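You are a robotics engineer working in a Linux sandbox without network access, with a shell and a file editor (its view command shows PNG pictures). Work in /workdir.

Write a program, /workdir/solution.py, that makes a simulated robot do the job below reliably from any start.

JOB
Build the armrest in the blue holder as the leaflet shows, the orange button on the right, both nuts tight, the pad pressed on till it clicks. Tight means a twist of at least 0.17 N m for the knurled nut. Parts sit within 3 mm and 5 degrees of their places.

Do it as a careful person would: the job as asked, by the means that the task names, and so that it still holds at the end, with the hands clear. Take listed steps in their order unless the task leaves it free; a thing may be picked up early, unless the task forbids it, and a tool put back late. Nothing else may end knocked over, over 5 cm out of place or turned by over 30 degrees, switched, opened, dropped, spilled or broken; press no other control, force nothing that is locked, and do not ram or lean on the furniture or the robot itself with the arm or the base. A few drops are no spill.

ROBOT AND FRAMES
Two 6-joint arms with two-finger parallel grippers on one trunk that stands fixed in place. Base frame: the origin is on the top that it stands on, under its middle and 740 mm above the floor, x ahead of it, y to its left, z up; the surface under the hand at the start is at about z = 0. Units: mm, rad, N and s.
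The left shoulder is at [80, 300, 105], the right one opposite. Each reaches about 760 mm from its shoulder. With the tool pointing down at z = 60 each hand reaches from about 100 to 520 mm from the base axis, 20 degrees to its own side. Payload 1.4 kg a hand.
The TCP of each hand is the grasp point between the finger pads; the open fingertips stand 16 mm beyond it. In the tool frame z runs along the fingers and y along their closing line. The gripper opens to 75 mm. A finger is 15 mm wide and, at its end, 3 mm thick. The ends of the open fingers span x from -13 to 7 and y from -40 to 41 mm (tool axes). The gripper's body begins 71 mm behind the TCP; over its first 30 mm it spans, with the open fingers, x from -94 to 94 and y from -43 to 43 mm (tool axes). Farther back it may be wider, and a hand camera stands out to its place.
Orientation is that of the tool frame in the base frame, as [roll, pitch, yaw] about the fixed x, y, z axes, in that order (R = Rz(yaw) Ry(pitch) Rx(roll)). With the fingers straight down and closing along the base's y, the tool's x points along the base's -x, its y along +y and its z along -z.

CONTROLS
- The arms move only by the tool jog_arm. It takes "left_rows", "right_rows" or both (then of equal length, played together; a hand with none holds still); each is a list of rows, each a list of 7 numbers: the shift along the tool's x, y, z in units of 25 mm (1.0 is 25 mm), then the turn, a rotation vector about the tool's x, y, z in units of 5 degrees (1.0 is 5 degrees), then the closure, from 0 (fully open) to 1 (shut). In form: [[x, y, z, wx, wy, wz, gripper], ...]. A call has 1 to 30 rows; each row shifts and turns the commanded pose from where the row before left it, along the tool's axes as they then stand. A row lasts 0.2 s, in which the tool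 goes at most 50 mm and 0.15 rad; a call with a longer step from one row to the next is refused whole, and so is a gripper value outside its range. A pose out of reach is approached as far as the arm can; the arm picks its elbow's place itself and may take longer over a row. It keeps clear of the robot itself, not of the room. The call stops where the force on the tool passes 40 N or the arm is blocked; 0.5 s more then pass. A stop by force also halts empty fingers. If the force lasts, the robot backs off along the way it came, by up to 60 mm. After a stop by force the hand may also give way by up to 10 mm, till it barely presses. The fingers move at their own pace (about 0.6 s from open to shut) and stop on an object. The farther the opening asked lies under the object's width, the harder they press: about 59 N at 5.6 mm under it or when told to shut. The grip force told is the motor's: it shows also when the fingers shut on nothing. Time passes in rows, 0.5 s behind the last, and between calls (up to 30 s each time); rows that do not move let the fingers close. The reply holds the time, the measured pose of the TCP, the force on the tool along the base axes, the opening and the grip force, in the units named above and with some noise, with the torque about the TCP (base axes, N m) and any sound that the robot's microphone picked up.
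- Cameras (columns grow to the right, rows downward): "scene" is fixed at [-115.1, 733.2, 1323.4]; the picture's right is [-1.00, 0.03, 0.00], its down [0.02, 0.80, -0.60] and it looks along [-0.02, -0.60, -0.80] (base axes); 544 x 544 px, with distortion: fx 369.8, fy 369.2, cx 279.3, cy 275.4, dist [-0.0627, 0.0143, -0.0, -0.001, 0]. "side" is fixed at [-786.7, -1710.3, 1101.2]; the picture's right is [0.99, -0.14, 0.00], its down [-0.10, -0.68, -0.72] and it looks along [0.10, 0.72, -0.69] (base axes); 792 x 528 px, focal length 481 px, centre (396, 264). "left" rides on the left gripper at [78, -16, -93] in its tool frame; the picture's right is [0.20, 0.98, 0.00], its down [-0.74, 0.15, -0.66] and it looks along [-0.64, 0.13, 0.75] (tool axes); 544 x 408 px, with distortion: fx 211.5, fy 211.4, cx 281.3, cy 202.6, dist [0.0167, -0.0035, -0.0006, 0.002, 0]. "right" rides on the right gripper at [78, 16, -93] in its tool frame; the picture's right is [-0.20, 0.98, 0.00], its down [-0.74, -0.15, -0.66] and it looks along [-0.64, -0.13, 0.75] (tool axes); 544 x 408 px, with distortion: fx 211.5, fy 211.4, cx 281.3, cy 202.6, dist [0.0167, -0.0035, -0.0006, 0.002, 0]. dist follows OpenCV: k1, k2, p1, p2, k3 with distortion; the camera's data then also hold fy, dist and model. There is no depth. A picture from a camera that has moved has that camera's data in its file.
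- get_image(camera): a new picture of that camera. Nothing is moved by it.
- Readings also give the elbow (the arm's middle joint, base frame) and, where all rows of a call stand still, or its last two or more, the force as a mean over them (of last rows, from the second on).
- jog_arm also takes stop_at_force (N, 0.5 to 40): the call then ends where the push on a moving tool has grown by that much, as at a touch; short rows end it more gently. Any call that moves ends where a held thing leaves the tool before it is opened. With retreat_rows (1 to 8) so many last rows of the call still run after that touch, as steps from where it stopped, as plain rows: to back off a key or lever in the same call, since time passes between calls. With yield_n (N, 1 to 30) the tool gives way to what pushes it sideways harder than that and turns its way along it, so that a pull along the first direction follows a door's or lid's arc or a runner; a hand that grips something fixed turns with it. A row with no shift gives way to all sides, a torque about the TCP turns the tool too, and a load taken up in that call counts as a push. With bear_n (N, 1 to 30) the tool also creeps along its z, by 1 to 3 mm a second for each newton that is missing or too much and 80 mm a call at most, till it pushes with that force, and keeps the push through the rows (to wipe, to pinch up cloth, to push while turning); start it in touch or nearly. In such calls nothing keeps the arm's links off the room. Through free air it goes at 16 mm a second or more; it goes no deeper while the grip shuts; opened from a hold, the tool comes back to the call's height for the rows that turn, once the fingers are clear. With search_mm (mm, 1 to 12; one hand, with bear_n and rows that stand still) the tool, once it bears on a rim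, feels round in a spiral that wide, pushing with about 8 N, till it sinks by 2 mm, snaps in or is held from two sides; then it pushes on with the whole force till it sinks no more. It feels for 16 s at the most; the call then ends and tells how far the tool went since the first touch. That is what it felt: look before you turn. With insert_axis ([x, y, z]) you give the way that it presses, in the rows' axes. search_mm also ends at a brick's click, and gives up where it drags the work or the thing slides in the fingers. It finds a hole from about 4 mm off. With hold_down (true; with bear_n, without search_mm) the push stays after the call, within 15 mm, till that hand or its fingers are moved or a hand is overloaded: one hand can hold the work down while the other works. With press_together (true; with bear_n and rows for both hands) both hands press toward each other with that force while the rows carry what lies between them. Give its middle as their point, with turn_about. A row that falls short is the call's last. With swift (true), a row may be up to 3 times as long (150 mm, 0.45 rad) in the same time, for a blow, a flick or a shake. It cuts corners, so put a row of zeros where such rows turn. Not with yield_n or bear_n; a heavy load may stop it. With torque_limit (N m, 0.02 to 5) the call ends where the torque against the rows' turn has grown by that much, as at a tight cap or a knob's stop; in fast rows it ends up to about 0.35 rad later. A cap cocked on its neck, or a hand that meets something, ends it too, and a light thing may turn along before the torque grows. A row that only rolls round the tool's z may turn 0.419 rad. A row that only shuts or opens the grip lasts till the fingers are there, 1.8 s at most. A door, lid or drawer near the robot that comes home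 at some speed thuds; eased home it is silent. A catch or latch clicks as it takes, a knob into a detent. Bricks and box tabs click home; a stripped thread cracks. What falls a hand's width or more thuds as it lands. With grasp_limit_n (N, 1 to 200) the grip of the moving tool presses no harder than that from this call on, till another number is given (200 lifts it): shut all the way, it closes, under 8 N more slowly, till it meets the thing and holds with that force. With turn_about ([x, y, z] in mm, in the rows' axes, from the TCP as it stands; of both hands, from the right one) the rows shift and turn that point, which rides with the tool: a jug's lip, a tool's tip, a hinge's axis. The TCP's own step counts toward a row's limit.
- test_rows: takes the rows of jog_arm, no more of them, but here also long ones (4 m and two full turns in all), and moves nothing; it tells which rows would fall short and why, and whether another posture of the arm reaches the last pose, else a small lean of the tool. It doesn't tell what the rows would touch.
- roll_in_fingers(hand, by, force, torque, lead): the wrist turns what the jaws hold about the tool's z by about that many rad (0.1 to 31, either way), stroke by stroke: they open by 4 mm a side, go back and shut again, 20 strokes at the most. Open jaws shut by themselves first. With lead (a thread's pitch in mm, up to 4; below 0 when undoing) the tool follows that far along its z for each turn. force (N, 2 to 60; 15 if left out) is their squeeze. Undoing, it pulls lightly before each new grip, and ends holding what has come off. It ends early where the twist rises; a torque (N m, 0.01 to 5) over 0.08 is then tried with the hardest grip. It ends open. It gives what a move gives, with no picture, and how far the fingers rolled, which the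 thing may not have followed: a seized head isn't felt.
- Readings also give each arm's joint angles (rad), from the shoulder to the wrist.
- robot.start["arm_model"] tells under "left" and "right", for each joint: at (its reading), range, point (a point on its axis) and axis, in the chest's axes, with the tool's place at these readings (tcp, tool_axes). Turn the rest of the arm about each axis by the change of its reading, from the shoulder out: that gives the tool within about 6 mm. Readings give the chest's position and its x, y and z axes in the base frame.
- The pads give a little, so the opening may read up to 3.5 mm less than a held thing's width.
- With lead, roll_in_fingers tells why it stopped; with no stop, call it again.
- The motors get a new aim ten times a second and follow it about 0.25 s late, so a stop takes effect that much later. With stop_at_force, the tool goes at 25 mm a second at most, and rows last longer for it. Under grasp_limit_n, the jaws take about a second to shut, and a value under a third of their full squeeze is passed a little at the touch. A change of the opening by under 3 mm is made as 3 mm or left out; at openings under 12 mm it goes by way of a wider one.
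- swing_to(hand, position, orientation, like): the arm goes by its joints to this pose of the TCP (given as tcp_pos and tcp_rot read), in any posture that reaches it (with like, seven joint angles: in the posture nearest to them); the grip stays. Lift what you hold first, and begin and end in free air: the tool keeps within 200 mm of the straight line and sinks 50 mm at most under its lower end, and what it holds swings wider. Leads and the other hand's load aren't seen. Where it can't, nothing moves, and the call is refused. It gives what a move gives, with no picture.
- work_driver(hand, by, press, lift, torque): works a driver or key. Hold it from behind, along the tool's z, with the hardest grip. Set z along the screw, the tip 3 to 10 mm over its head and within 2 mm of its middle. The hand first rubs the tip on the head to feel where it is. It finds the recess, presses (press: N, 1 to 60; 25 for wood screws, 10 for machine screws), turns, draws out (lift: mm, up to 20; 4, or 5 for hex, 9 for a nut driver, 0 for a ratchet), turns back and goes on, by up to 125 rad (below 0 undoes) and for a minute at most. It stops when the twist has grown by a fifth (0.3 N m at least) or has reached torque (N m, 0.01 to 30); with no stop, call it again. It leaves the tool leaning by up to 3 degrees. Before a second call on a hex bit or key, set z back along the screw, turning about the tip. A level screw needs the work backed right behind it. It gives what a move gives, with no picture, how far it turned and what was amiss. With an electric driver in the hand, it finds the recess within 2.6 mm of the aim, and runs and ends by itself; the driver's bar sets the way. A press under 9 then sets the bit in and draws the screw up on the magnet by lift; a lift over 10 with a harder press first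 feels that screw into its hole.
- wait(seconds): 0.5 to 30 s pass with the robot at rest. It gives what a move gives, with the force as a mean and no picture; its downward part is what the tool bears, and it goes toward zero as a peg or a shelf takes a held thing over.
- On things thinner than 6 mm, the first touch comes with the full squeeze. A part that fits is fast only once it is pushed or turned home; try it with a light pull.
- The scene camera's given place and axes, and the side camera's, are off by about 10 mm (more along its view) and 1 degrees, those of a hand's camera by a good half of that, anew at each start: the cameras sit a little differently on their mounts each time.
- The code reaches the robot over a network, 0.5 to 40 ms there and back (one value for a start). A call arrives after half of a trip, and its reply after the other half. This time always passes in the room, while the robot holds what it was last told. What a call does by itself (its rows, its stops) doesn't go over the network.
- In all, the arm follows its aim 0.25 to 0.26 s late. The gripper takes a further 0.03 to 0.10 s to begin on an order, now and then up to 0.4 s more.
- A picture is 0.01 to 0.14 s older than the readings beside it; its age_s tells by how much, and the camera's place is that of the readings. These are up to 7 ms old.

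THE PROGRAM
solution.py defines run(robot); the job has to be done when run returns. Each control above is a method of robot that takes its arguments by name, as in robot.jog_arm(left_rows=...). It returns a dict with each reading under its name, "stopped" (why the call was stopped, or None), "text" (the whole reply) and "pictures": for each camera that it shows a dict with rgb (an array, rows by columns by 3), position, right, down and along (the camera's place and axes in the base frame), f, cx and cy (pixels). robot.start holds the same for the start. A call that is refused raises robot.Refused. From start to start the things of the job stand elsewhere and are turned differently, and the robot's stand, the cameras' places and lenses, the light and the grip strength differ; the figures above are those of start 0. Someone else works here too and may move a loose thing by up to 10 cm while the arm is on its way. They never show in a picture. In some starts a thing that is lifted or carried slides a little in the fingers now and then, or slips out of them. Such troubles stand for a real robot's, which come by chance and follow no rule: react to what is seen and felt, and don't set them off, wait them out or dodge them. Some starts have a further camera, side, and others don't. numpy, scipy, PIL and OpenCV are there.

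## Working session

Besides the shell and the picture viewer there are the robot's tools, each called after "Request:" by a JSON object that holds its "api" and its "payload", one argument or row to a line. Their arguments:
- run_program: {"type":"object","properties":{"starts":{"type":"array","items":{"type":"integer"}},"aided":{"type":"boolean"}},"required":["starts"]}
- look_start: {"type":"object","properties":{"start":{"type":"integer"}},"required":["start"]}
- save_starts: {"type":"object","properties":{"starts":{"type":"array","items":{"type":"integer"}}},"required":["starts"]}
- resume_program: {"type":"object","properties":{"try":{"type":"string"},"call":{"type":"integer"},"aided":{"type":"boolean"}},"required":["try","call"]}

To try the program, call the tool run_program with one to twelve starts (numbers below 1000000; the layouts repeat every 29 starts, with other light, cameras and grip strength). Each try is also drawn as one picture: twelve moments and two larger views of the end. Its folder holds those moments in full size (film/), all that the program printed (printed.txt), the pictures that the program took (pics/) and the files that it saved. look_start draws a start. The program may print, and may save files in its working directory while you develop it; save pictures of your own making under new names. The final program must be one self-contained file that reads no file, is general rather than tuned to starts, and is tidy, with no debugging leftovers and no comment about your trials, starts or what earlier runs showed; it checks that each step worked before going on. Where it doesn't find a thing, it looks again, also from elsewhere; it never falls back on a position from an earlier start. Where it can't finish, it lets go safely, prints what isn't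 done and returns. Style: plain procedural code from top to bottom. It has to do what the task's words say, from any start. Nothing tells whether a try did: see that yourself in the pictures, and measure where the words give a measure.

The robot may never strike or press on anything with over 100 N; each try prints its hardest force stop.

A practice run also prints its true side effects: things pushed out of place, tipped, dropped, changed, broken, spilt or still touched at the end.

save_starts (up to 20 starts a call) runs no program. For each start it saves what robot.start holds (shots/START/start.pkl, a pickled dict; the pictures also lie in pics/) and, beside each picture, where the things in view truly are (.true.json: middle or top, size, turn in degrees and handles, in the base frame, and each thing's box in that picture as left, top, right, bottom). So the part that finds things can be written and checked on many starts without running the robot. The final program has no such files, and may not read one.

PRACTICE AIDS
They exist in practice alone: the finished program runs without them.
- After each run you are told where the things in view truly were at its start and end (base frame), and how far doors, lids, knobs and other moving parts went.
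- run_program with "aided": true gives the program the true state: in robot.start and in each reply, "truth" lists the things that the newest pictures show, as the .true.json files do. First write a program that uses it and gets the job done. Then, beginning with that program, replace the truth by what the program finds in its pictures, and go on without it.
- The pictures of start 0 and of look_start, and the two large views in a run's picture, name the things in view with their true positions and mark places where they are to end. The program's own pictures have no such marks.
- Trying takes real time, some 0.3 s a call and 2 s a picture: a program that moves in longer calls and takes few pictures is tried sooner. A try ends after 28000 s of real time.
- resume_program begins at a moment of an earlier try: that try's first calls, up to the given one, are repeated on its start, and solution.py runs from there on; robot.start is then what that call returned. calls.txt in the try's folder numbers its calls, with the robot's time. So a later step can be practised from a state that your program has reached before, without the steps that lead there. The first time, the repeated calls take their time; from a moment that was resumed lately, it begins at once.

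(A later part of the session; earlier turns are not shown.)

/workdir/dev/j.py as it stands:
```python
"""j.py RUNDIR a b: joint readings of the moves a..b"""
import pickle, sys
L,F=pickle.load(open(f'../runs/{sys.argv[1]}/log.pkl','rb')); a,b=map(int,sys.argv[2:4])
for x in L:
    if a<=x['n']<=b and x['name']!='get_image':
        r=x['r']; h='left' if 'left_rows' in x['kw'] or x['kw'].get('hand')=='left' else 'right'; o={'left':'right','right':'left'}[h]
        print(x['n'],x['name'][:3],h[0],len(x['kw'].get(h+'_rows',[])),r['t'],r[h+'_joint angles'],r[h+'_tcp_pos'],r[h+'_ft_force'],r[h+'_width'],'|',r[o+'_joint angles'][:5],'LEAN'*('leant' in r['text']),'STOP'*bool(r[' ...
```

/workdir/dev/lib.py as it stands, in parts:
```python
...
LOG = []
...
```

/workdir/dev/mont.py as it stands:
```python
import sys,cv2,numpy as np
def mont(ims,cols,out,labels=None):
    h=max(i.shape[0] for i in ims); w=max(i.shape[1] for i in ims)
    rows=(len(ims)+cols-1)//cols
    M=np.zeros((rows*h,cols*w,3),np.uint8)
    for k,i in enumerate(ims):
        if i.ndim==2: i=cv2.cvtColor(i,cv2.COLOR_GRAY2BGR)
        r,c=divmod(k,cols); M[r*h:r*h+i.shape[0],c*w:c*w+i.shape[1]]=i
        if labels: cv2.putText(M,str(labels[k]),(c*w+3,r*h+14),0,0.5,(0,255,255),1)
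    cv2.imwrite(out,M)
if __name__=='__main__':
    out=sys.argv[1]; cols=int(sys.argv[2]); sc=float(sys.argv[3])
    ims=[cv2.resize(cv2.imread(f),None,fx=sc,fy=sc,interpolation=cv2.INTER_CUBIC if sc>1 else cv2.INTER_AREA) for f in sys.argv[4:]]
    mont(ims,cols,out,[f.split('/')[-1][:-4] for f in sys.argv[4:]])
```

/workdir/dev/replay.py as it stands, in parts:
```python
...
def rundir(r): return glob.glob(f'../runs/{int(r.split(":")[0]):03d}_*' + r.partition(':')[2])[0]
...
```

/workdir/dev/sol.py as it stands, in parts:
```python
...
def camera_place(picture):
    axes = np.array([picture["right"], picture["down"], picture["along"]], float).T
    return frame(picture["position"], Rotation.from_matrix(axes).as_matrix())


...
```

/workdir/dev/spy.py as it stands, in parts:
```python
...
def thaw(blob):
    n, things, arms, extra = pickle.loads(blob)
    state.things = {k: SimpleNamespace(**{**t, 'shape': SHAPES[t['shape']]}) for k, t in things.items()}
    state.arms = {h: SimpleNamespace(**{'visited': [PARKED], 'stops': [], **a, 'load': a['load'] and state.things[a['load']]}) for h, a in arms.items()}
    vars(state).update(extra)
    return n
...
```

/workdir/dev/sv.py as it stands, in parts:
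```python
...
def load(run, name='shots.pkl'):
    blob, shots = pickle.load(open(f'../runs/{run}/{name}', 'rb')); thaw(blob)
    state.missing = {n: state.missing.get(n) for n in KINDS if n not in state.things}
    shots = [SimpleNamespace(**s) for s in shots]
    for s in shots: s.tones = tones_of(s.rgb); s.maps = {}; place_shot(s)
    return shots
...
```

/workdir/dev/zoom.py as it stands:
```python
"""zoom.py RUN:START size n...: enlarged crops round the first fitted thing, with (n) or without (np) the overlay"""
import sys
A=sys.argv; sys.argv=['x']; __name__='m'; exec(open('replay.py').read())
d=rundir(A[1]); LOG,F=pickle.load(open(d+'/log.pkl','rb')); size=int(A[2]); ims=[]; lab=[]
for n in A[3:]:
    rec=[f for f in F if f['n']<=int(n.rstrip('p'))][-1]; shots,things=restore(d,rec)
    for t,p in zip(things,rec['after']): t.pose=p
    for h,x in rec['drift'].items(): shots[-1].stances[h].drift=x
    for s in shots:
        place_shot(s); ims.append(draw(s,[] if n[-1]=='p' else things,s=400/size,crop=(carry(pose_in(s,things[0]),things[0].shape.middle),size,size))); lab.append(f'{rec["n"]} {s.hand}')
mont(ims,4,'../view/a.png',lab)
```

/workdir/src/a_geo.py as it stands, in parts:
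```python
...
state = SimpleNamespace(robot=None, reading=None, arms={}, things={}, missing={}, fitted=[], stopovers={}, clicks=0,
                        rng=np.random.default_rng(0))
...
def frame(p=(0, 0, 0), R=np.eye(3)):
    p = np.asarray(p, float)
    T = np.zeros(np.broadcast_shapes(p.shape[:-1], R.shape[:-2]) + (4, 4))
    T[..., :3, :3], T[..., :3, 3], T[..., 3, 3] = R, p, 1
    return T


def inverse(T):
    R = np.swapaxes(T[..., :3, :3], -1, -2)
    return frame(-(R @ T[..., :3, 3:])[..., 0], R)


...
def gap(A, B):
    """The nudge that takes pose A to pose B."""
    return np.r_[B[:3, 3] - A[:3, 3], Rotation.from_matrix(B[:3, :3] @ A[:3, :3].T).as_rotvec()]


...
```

```bash
cd /workdir; grep -a -A30 "checkpoint spring_held" runs/048_start150/log.txt | cut -c1-200 | head -34; echo;  grep -a -A150 "checkpoint column_held" runs/048_start172/log.txt | cut -c1-110 | sed 's/guide column//; s/  */ /g' | awk 'NR>14 && NR<75'; python dev/j.py runs/048_start172 280 330 | cut -c1-130
```

```text
== checkpoint spring_held call 315 t 585.4 cpu 157
  in hand 0.92 [-0.13  0.03  0.12  0.03  0.42 -0.03] 317
  guide spring [ -0.2  -2.5 -18.1  -0.2  -0.2  -0. ] [[0.93, 0.29], [0.95, 0.84]] 321
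  guide spring [ 0.2  1.7 -7.4  0.6 -0.9  1.5] [[0.55, 0.09], [0.95, 0.86]] 324
  guide spring [ 0.6 -1.6 -9.9 -0.2 -0.8  0.6] [[0.57, 0.05], [0.96, 0.88]] 327
  guide spring [  0.1  -1.  -12.4   0.2  -0.3  -0.5] [[0.72, 0.12], [0.96, 0.85]] 330
  guide spring [-0.6 -1.6 -7.9 -0.8  0.6 -0.8] [[0.57, 0.07], [0.95, 0.85]] 333
  guide spring [ -2.3  -3.5 -18.4  -1.1   0.7  -0.9] [[0.92, 0.35], [0.95, 0.87]] 336
  guide spring [ -1.   -2.1 -11.8  -0.1  -0.2  -0.3] [[0.76, 0.11], [0.95, 0.87]] 339
  guide spring [ -0.5  -1.3 -11.4   0.1  -0.3  -0.3] [[0.7, 0.11], [0.95, 0.87]] 342
  guide spring [ -0.5  -1.2 -11.4   0.1  -0.3  -0.3] [[0.69, 0.08], [0.95, 0.88]] 345
  guide spring [-0.6 -1.4 -8.1 -0.9  0.4 -0.2] [[0.58, 0.05], [0.95, 0.87]] 348
  guide spring [-0.6 -1.3 -8.1 -0.8  0.4 -0.1] [[0.57, 0.06], [0.94, 0.85]] 351
  guide spring [ -1.5  -0.8 -16.5  -0.8   0.3   0.3] [[0.92, 0.32], [0.95, 0.86]] 354
  guide spring [ -0.6  -1.1 -12.9  -0.3  -0.3   0.1] [[0.85, 0.23], [0.96, 0.87]] 357
  guide spring [-0.4 -1.  -8.  -1.3  0.3  0.2] [[0.65, 0.07], [0.94, 0.88]] 360
  guide spring [-0.5 -1.3 -8.  -1.   0.4 -0.1] [[0.61, 0.05], [0.95, 0.89]] 363
Trying again: the spring does not go onto the button.
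  in hand 0.92 [-0.36  0.04 -0.07  0.04  0.36 -0.04] 365
  in hand 0.89 [-0.08  0.18  0.08  0.1   0.07 -0.09] 368
  guide spring [  0.9   1.2 -16.6   0.2  -0.7  -0.1] [[0.67, 0.32, 0.16], [0.94, 0.85, 0.84]] 375
  guide spring [ -0.9   1.8 -13.1   0.2  -0.1  -1.2] [[0.54, 0.36], [0.95, 0.88]] 378
  guide spring [  0.3   0.1 -12.2  -0.3  -0.3  -2.2] [[0.45, 0.17], [0.89, 0.85]] 381
  guide spring [-1.6 -3.6 -2.1 -0.5  0.  -2.9] [[0.0, 0.06], [0.87, 0.89]] 384
  seated spring [ 0.46 -0.03  1.42] [ 0.33 93.47]
  pin [np.float32(0.2811722), np.float32(0.28438714)]
  seated spring [-0.84  0.38  5.78] [  0.22 312.84]
  seated spring [-0.26  0.62  0.06] [  0.15 185.71]
  pin [np.float32(0.32242328), np.float32(0.33741146)]
  spring     191  | [282  75 207] y-5 t90 c0.74 s0.71 m0.45 | [282  75 207] y-156 t0 c0.70 s0.50 m0.35
  spring     193  | [281  75 207] y174 t90 c0.74 s0.76 m0.48 | [281  76 207] y89 t0 c0.74 s0.50 m0.37 | [282  76 207] y103 t0 c0.76 s0.36 m0.27

 [ -3.1 -2.4 -83.4 0.7 -0.1 0.3] [[0.85, 0.81], [0.0, 0.91]] 315
 [ -2.1 -1.8 -83.1 0.7 -0.3 0.3] [[0.85, 0.81], [0.0, 0.9]] 318
 [ -1. -1.9 -83.3 0.6 -0.5 0.1] [[0.85, 0.8], [0.0, 0.9]] 321
 [ -1.3 -1.9 -83.3 0.6 -0.4 0. ] [[0.85, 0.8], [0.0, 0.89]] 324
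 [ -1.1 -2.2 -83.4 0.6 -0.4 0. ] [[0.85, 0.8], [0.0, 0.9]] 327
 [ -2.2 -3.5 -87.7 0.1 0.1 -0.1] [[0.85, 0.84], [0.0, 0.86]] 330
 [ -2.4 -3.4 -87.2 0.1 0. 0. ] [[0.85, 0.84], [0.0, 0.86]] 333
 [ -2.3 -3.7 -87. 0.1 0. -0. ] [[0.85, 0.84], [0.0, 0.87]] 336
Trying again: the column cannot be lined up.
 in hand 0.84 [ 0.01 -0.07 0.07 0.07 0.14 0. ] 338
 in hand 0.85 [-0.03 0. 0.07 -0.03 0.02 -0. ] 343
 in hand 0.82 [-0.21 -0.06 0.06 0.1 -0.11 0.05] 349
 [ -5.7 -11.2 -89.2 -1.1 0.3 0.1] [[0.84, 0.81, 0.83], [0.0, 0.76, 0.85]] 349
 [ 4.5 -0.4 -80.4 -0. -0.4 -0.9] [[0.84, 0.83], [0.0, 0.85]] 352
 [ -0.9 -2.2 -87.1 -0.6 0.7 0.1] [[0.85, 0.83], [0.0, 0.85]] 355
 [ -2.7 -3.1 -89. -0.7 1.3 -0.2] [[0.85, 0.82], [0.0, 0.85]] 358
 [ -1.4 -2.2 -87. -0.3 0.8 0. ] [[0.85, 0.83], [0.0, 0.86]] 361
 [ -1.4 -2. -86.9 -0.3 0.8 -0. ] [[0.85, 0.83], [0.0, 0.87]] 364
 [ -1.4 -1.7 -86.8 -0.3 0.8 -0.1] [[0.85, 0.84], [0.0, 0.86]] 367
 [ -0.3 -2. -77. 1.2 -0.7 0.2] [[0.83, 0.82], [0.0, 0.85]] 370
 [ -0.4 -0.7 -76.1 1.4 -0.7 0.1] [[0.84, 0.82], [0.0, 0.86]] 373
 [ -1.3 -2.1 -76.7 0.8 -0.3 0.1] [[0.85, 0.82], [0.0, 0.84]] 376
 [ -2.3 -2.7 -87.4 0.5 -0.1 0.2] [[0.84, 0.84], [0.0, 0.86]] 379
 [ -1.7 -2.6 -87.5 0.7 -0.2 0.2] [[0.85, 0.83], [0.0, 0.85]] 382
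 [ -2.4 -3.6 -89.2 0.8 -0.1 0. ] [[0.85, 0.84], [0.0, 0.86]] 385
 [ -1.7 -2.7 -88.7 1.2 -0.3 -0. ] [[0.84, 0.82], [0.0, 0.85]] 388
 [ -1.6 -2.5 -79.9 1.6 -0.7 0. ] [[0.85, 0.83], [0.0, 0.86]] 391
 [ -1.7 -3.1 -82. 1.1 -0.4 -0. ] [[0.85, 0.83], [0.0, 0.85]] 394
 [ -2.2 -3.6 -82.8 0.8 -0.1 -0. ] [[0.85, 0.84], [0.0, 0.86]] 397
 [ -2.2 -3.7 -82.8 0.7 -0.1 -0. ] [[0.85, 0.84], [0.0, 0.86]] 400
 [ -2.2 -3.5 -82.9 0.7 -0.1 -0.1] [[0.85, 0.84], [0.0, 0.87]] 403
 [ -1.7 -2.9 -82.6 0.9 -0.2 -0. ] [[0.85, 0.85], [0.0, 0.86]] 406
 [ -0.7 -2. -83. 1.1 -0.3 -0.1] [[0.85, 0.82], [0.0, 0.86]] 409
 [ -3. -5.7 -77.2 0.8 -0. -0.1] [[0.85, 0.79], [0.0, 0.85]] 412
 [ -2.6 -3.7 -86.1 0.8 0. -0.1] [[0.84, 0.84], [0.0, 0.85]] 415
 [ -3. -5.1 -81.9 0.7 0.1 -0. ] [[0.85, 0.83], [0.0, 0.86]] 418
 [ -2.8 -5.3 -82. 0.8 0.1 -0.1] [[0.85, 0.83], [0.0, 0.86]] 421
 [ -2.3 -4.7 -81.8 0.9 0. -0.1] [[0.85, 0.82], [0.0, 0.85]] 424
 [ -2.1 -3.5 -81.5 1.1 0.2 -0.3] [[0.85, 0.84], [0.0, 0.86]] 427
 [ -1.7 -3.2 -81.5 1.2 0.2 -0.3] [[0.85, 0.84], [0.0, 0.85]] 430
 [ -1.6 -3.1 -81.6 1.2 0.2 -0.4] [[0.85, 0.84], [0.0, 0.85]] 433
 [ -1.2 -2.9 -81.5 1.3 0.1 -0.4] [[0.85, 0.84], [0.0, 0.86]] 436
 [ -1.8 -2.1 -81.6 1.4 0.1 0.2] [[0.85, 0.83], [0.0, 0.85]] 439
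 [ -2. -2.8 -82.5 1.3 0.1 0.3] [[0.85, 0.83], [0.0, 0.85]] 442
 [ -4.1 -5.3 -84.9 0.7 0.6 0.3] [[0.85, 0.82], [0.0, 0.83]] 445
 [ -1.9 -2.2 -88.6 1.1 0.6 0.1] [[0.85, 0.82], [0.0, 0.83]] 448
Trying again: the column cannot be lined up.
 in hand 0.85 [-0.15 -0.02 0.15 -0.01 -0.02 -0. ] 450
 in hand 0.85 [-0.02 -0.02 0.04 -0. 0. -0.03] 453
 in hand 0.68 [ 0.04 0.19 0.24 -0.28 0.02 0.01] 459
 [ -3.8 -4.9 -89.3 -1.3 0.5 -0.1] [[0.86, 0.81, 0.85], [0.0, 0.76, 0.86]] 459
 [ 1.2 1.4 -81.6 0.1 -1. 0.5] [[0.84, 0.73], [0.0, 0.91]] 462
 [ 0.3 -0.7 -74.7 0.9 -1.5 0.2] [[0.84, 0.77], [0.0, 0.91]] 465
 [ -1.7 -1.9 -78.4 0.5 -0.8 -0.1] [[0.85, 0.81], [0.0, 0.91]] 468
 [ -1.4 -2.2 -79.2 0.5 -0.8 -0.1] [[0.85, 0.8], [0.0, 0.9]] 471
 [ -1.3 -2.2 -79.2 0.5 -0.8 -0.1] [[0.85, 0.8], [0.0, 0.89]] 474
 [ -1.4 -2. -79.4 0.5 -0.8 -0. ] [[0.85, 0.82], [0.0, 0.88]] 477
 [ -1.8 -2.6 -81.2 0.3 -0.6 -0. ] [[0.85, 0.79], [0.0, 0.89]] 480
 [ -2.3 -3.4 -83.2 0. -0.4 -0. ] [[0.85, 0.84], [0.0, 0.89]] 483
 [ -3.3 -5.1 -89.4 -0.6 0.1 -0.1] [[0.85, 0.85], [0.0, 0.85]] 486Traceback (most recent call last):
  File "/workdir/dev/j.py", line 3, in <module>
    L,F=pickle.load(open(f'../runs/{sys.argv[1]}/log.pkl','rb')); a,b=map(int,sys.argv[2:4])
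                    ~~~~^^^^^^^^^^^^^^^^^^^^^^^^^^^^^^^^^^^^^^^
FileNotFoundError: [Errno 2] No such file or directory: '../runs/runs/048_start172/log.pkl'
```

```bash
cd /workdir/dev; export OPENBLAS_NUM_THREADS=1; cat > t.py <<'E'
import sys
A=sys.argv; sys.argv=['x']; __name__='m'; exec(open('replay.py').read())
np.set_printoptions(precision=1,suppress=True,linewidth=200)
for l in pickle.load(open('../runs/048_start172/lags.pkl','rb')):
    if 280<l['n']<440 and l['hand']=='right': print(l['n'], np.round(l['motors'],3).tolist(), 'ways',l['ways'].astype(int),'cmd-mot',(l['command']-l['motors'])*1000,'moved',l['moved']*1000)
print(l['lag']*1000)
E
python t.py | head -34 | cut -c1-190; python zoom.py 48:150 70 321 324p 333 348p 381 384p
```

```text
283 [0.964, 0.305, 1.001, 1.029, 1.124, -0.454] ways [ 0  0  1  0  0 -1] cmd-mot [  2.7 -14.6   3.  -28.9  -7.6  -6.4] moved [-3.6 -1.  22.5 -1.3 -4.3 -8.8]
292 [0.962, 0.33, 0.975, 1.047, 1.121, -0.464] ways [ 0  1  0  1  0 -1] cmd-mot [  0.6  14.7 -35.4  -2.  -10.7 -10.4] moved [-1.4  2.6 23.1  5.4 -1.1 -7.8]
304 [0.965, 0.336, 0.934, 1.068, 1.125, -0.449] ways [0 0 1 0 0 1] cmd-mot [ -1.9   0.5  -3.6 -18.1 -11.2   7.8] moved [  1.1 -14.8  23.8  -7.6  -0.4  10.5]
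307 [0.965, 0.336, 0.934, 1.068, 1.124, -0.456] ways [ 0  0  1  0  0 -1] cmd-mot [  0.9   0.8 -10.  -16.1  -9.6 -14.8] moved [ -1.7 -14.9  26.6 -10.   -1.7  -9.1]
310 [0.966, 0.352, 0.933, 1.077, 1.124, -0.462] ways [ 0  1  0  1  0 -1] cmd-mot [  0.5  18.2 -39.2   5.9  -9.1 -13.3] moved [-1.2  2.6 21.6  1.6 -2.1 -8.8]
316 [0.966, 0.325, 0.953, 1.057, 1.135, -0.454] ways [ 0 -1  1  0 -1  0] cmd-mot [  1.6 -31.5 -10.  -14.2 -31.   -0.1] moved [ -2.3 -16.4  27.7  -7.7  -5.   -1.8]
319 [0.966, 0.324, 0.955, 1.056, 1.13, -0.455] ways [ 0 -1  1  0 -1 -1] cmd-mot [  1.4 -24.5 -19.1 -10.3 -29.4 -15.6] moved [ -2.1 -17.7  31.  -11.9  -5.3  -3.1]
322 [0.966, 0.323, 0.956, 1.055, 1.13, -0.458] ways [ 0 -1  1  0  0 -1] cmd-mot [  0.6 -20.2 -22.8 -10.5 -12.9 -13. ] moved [ -1.3 -16.8  29.2 -12.1  -0.1  -4.5]
325 [0.967, 0.324, 0.955, 1.056, 1.13, -0.456] ways [ 0 -1  1  0  0  0] cmd-mot [ -0.1 -16.5 -26.  -11.  -12.5  -2.5] moved [ -0.6 -16.6  28.6 -11.8  -0.4   0.1]
328 [0.967, 0.325, 0.941, 1.058, 1.129, -0.46] ways [ 0 -1  1  0  0 -1] cmd-mot [  1.6 -15.2 -13.3 -13.5  -9.9 -12.4] moved [ -2.3 -15.5  14.3  -9.7  -2.7  -4.6]
331 [0.965, 0.327, 0.941, 1.058, 1.13, -0.457] ways [0 0 1 0 0 0] cmd-mot [  2.7  14.3 -16.7 -12.7 -11.3  -2.4] moved [ -3.4 -13.3  19.1 -10.6  -1.1   0.6]
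334 [0.966, 0.329, 0.938, 1.061, 1.131, -0.458] ways [0 0 1 0 0 0] cmd-mot [  0.2  15.5 -17.4 -15.2 -11.7  -0. ] moved [ -0.9 -15.   18.7  -8.4  -0.5  -1.8]
337 [0.964, 0.329, 0.941, 1.078, 1.129, -0.459] ways [0 0 1 1 0 0] cmd-mot [  3.1  15.8 -25.2  -4.9  -9.8   1. ] moved [ -3.7 -15.6  23.5   6.   -2.1  -2.7]
342 [0.965, 0.381, 0.785, 1.14, 1.123, -0.448] ways [ 1  1 -1  1 -1  1] cmd-mot [  6.3  20.5 -57.1   6.  -26.5   9.3] moved [  6.1  47.9 -85.8  20.2  -4.5  15.5]
344 [0.966, 0.321, 0.957, 1.023, 1.121, -0.446] ways [ 1 -1  1 -1 -1  1] cmd-mot [  8.2 -38.9  -0.2 -39.  -25.5  10.4] moved [   0.3  -79.6  207.1 -133.    -1.4    1. ]
350 [0.97, 0.285, 1.027, 1.016, 1.12, -0.454] ways [ 0 -1  1  0  0 -1] cmd-mot [  2.4 -31.6  -7.4 -21.  -10.4 -14. ] moved [ -1.3 -11.9  26.3  -0.1  -0.4  -5.4]
353 [0.971, 0.287, 1.005, 1.013, 1.142, -0.444] ways [ 0  0  0 -1  1  1] cmd-mot [  1.7   5.1 -27.5 -39.1   6.5   8.9] moved [ -0.7 -10.5  -1.5  -8.9  21.2   7.9]
356 [0.969, 0.288, 0.998, 1.016, 1.139, -0.454] ways [ 0  0  1  0  0 -1] cmd-mot [  5.    7.6  -9.3 -13.9  -5.6  -8.5] moved [ -4.  -13.1  11.7  -6.8  -3.9  -9.5]
359 [0.971, 0.292, 0.998, 1.019, 1.141, -0.444] ways [0 0 1 0 0 1] cmd-mot [  2.2   4.5  -8.7 -17.5  -6.8  12.6] moved [ -1.3 -10.2  11.   -3.5  -2.6   2.5]
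362 [0.971, 0.291, 0.999, 1.019, 1.14, -0.444] ways [0 0 1 0 0 0] cmd-mot [  2.9  10.  -16.7 -12.2  -7.4   2.4] moved [ -2.  -15.8  19.7  -9.   -1.9  -2. ]
365 [0.969, 0.291, 1.001, 1.018, 1.14, -0.445] ways [0 0 1 0 0 0] cmd-mot [  3.8  10.5 -20.1 -11.5  -6.6   2.8] moved [ -3.  -16.4  21.5 -10.1  -2.6  -2.5]
368 [0.972, 0.321, 0.987, 1.034, 1.143, -0.433] ways [0 1 0 1 0 1] cmd-mot [  0.6  18.3 -41.8   4.8  -9.7   7.4] moved [ 0.2  9.3 12.6  0.9  0.5  8.1]
380 [0.967, 0.342, 0.913, 1.079, 1.14, -0.441] ways [0 0 1 0 0 0] cmd-mot [  2.    8.8 -14.5 -10.1  -7.3  -0.5] moved [ -1.2 -15.3  18.   -6.7  -1.9  -0.7]
383 [0.971, 0.352, 0.89, 1.09, 1.143, -0.442] ways [ 0  0  1  0  0 -1] cmd-mot [ -0.1  -0.6   2.8 -17.4  -9.2 -11.8] moved [ 0.8 -6.1 -0.9  0.2  0.1 -2.2]
386 [0.971, 0.361, 0.875, 1.105, 1.143, -0.441] ways [0 0 1 0 0 0] cmd-mot [  2.1   0.2   7.1 -22.2  -8.7   0.1] moved [-1.4 -7.  -1.   4.7 -0.2 -1. ]
389 [0.97, 0.348, 0.928, 1.073, 1.14, -0.441] ways [ 0 -1  1 -1  0  0] cmd-mot [  2.2 -33.7  -5.9 -37.4  -7.5  -0.3] moved [ -1.6 -18.7  55.4 -29.6  -1.3  -0.7]
392 [0.971, 0.337, 0.938, 1.061, 1.141, -0.441] ways [ 0 -1  1 -1  0  0] cmd-mot [  2.  -39.4   7.6 -44.1  -7.5   0.4] moved [ -1.4 -27.9  40.3 -22.9  -1.2  -1.4]
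395 [0.972, 0.33, 0.948, 1.052, 1.142, -0.441] ways [ 0 -1  1 -1  0  0] cmd-mot [  2.1 -39.9   7.9 -41.8  -6.9   0.8] moved [ -1.5 -23.7  39.3 -22.5  -1.6  -1.9]
398 [0.972, 0.329, 0.95, 1.051, 1.142, -0.441] ways [ 0 -1  1  0  0  0] cmd-mot [  1.6 -33.1  -5.3 -11.4  -7.3   1.1] moved [ -1.1 -15.3  26.2  -9.8  -1.2  -2.2]
401 [0.97, 0.328, 0.951, 1.05, 1.142, -0.441] ways [ 0 -1  1  0  0  0] cmd-mot [  3.2 -30.9  -7.7 -10.9  -7.5   0.9] moved [ -2.7 -16.5  27.5 -10.6  -0.9  -1.9]
404 [0.968, 0.329, 0.949, 1.055, 1.14, -0.442] ways [ 0 -1  1  0  0  0] cmd-mot [  3.1 -30.2  -7.9 -15.1  -5.4   1.9] moved [ -2.6 -15.3  25.8  -6.7  -2.9  -2.9]
407 [0.972, 0.329, 0.948, 1.059, 1.144, -0.439] ways [ 0 -1  1  0  0  0] cmd-mot [ -0.8 -26.5 -10.8 -16.8  -9.6  -0.6] moved [  1.2 -15.7  23.9  -5.3   1.4  -0.4]
416 [0.969, 0.325, 0.964, 1.034, 1.143, -0.438] ways [ 0 -1  1 -1  0  0] cmd-mot [  0.2 -29.5 -10.3 -29.  -10.3  -2.9] moved [  0.2 -21.2  47.1 -32.3   2.2   1.8]
419 [0.969, 0.325, 0.963, 1.036, 1.141, -0.439] ways [ 0 -1  1  0  0  0] cmd-mot [  1.  -33.2  -5.8  -8.6  -7.3  -0.3] moved [ -0.6 -10.2  18.5  -9.3  -0.8  -0.7]
```

View /workdir/view/a.png

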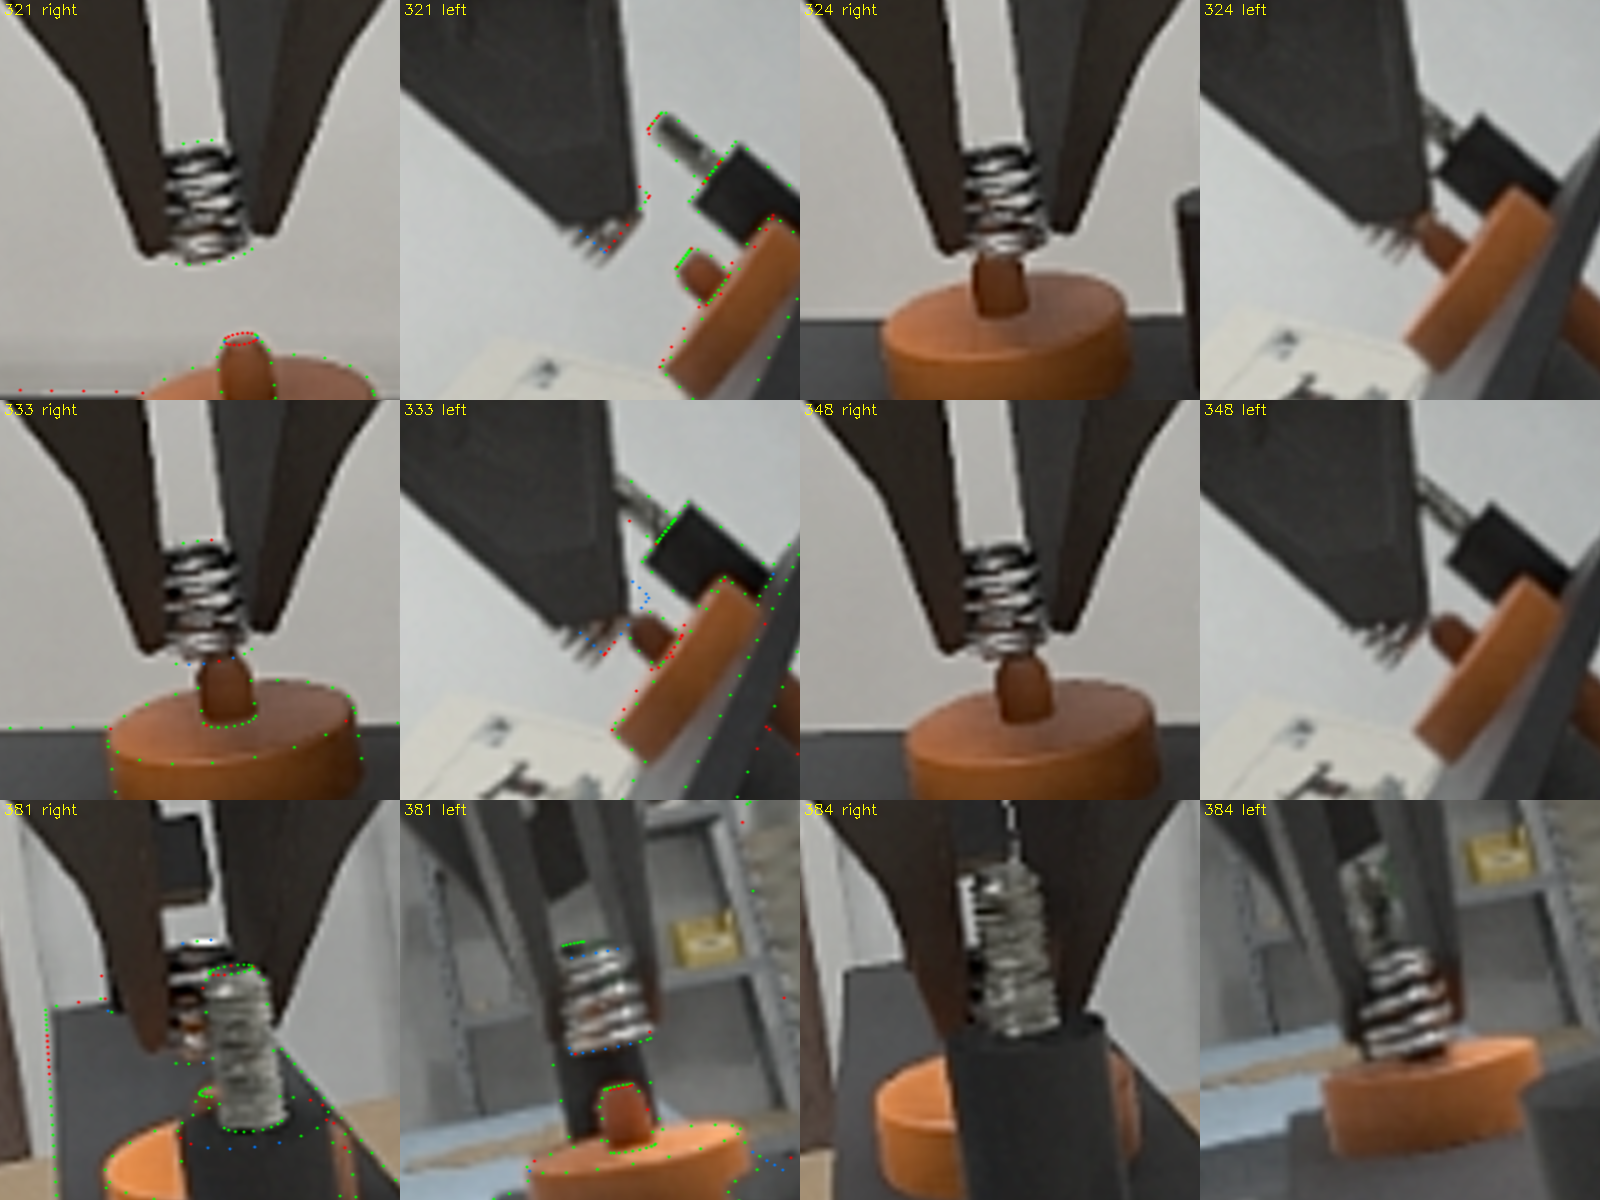

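```bash
cd /workdir/dev; export OPENBLAS_NUM_THREADS=1; cat > t.py <<'E'
import sys, json
A=sys.argv; sys.argv=['x']; __name__='m'; exec(open('replay.py').read())
np.set_printoptions(precision=2,suppress=True,linewidth=200)
for r in ('48:172','48:171','45:169'):
    d=rundir(r); LOG,F=pickle.load(open(d+'/log.pkl','rb')); thaw(open(d+'/ck_survey.pkl','rb').read())
    calls=[x['n'] for x in LOG if x['name']=='get_image']
    files=sorted([f for f in glob.glob(d+'/pics/*.json') if 'true' not in f and int(os.path.basename(f).split('_')[0])>0], key=lambda f:int(os.path.basename(f).split('_')[0]))
    P=dict(zip(calls[::-1],files[::-1])); last=None; rows=[]
    for x in LOG:
        if x['name']!='get_image': last=x['r']; continue
        h=x['kw']['camera']; j=json.load(open(P[x['n']]))
        read=frame(last[h+'_tcp_pos'],Rotation.from_euler('xyz',last[h+'_tcp_rot']).as_matrix())
        cam=camera_place(j); g=gap(read, cam@inverse(state.arms[h].mount))
        rows.append((x['n'],h=='right',*g[:3],*(g[3:]*1000)))
    rows=np.array(rows); print(r, list(x['r'].keys())[:6] if x['name']=='get_image' else [k for y in LOG if y['name']=='get_image' for k in y['r']][:5])
    for h in (0,1): print('  hand',h,'median',np.median(rows[rows[:,1]==h,2:],0),'90%',np.percentile(abs(rows[rows[:,1]==h,2:]),90,axis=0))
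    if r=='48:172': print(rows[(rows[:,0]>280)&(rows[:,0]<340)&(rows[:,1]==1)])
E
python t.py; sed -n '/^def solve_joints/,/^def /p' ../src/a_geo.py
```

```text
48:172 ['stopped', 'text', 'taken']
  hand 0 median [-1.14 -0.54 -0.25 -0.51  0.99  0.03] 90% [1.43 0.97 0.54 1.34 1.71 1.3 ]
  hand 1 median [ 0.8   2.39  1.07  0.11  0.33 -0.16] 90% [1.2  2.67 1.34 1.16 0.94 1.43]
[[284.     1.     0.99   2.45   0.99  -0.64  -0.06  -1.  ]
 [287.     1.     0.99   2.69   1.33  -0.26  -0.03   0.3 ]
 [290.     1.     0.71   2.37   0.85   0.09   0.68   1.91]
 [293.     1.     0.5    2.41   0.9   -1.54   0.96   0.57]
 [296.     1.     0.79   2.54   0.96  -0.31   0.46   0.08]
 [299.     1.     0.78   2.41   1.12   0.7   -0.08  -0.77]
 [302.     1.     0.7    2.41   1.25  -0.43   0.58   0.38]
 [305.     1.     0.78   2.41   1.34   1.18   0.16  -0.48]
 [308.     1.     0.48   2.39   1.11   0.7   -0.3   -0.49]
 [311.     1.     0.94   2.61   1.06  -0.87   0.32   0.29]
 [314.     1.     0.81   2.44   1.13   0.71   0.31   0.23]
 [317.     1.     0.67   2.69   1.35   0.94   1.32   0.48]
 [320.     1.     0.91   2.44   1.28   0.52   0.76   0.21]
 [323.     1.     0.9    2.47   1.26  -0.14   0.93  -0.08]
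 [326.     1.     0.68   2.57   1.14  -0.18   0.39   0.55]
 [329.     1.     0.86   2.26   0.87  -0.87   0.02  -0.93]
 [332.     1.     1.     2.63   0.91  -0.49   0.38   0.21]
 [335.     1.     1.06   2.64   0.92   0.96   0.52  -0.23]
 [338.     1.     0.7    2.59   1.12  -1.11   0.33   0.41]]
48:171 ['stopped', 'text', 'taken', 'stopped', 'text']
  hand 0 median [ 0.23  0.23 -0.29  0.07  0.02 -0.05] 90% [0.86 0.66 0.64 1.34 1.79 1.25]
  hand 1 median [-1.77  0.11  0.94 -0.35  0.   -0.1 ] 90% [2.6  0.86 2.04 1.17 1.08 1.35]
45:169 ['stopped', 'text', 'taken', 'stopped', 'text']
  hand 0 median [-0.43  0.6   0.04 -0.59 -1.57 -0.08] 90% [0.69 1.11 0.34 1.91 2.65 1.63]
  hand 1 median [ 0.98 -0.01 -0.57  0.44  0.24  0.41] 90% [2.09 1.38 0.93 2.09 1.96 2.15]
def solve_joints(hand, T, as_read=False):
    """Joint angles for one or many tool poses; where the arm is too short, the elbow comes out beyond its limit."""
    T = inverse(foot_of(hand, as_read)) @ T
    s, R = MIRROR[hand], T[..., :3, :3]
    w = T[..., :3, 3] - R @ TOOL
    swing = np.arctan2(w[..., 1], w[..., 0])
    M = turn(2, -swing) @ R
    pitch = (np.arctan2(M[..., 0, 2], M[..., 2, 2]) + 1) % (2 * np.pi) - 1
    r, z = norm(w[..., :2]) - 20 - WRIST * np.sin(pitch), w[..., 2] - WRIST * np.cos(pitch)
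    length = norm(FOREARM)
    cosine = (r * r + z * z - UPPER_ARM ** 2 - length ** 2) / (2 * UPPER_ARM * length)
    bend = np.arccos(np.clip(cosine, -1, 1))
    shoulder = np.arctan2(r, z) - np.arctan2(length * np.sin(bend), UPPER_ARM + length * np.cos(bend))
    elbow = bend - np.arctan2(FOREARM[0], FOREARM[2])
    return np.stack([s * swing, shoulder, elbow, pitch - shoulder - elbow,
                     np.pi / 2 - s * np.arcsin(np.clip(M[..., 1, 2], -1, 1)),
                     s * np.arctan2(M[..., 1, 0], M[..., 1, 1])], -1)


def jacobian(hand, q, point):
```

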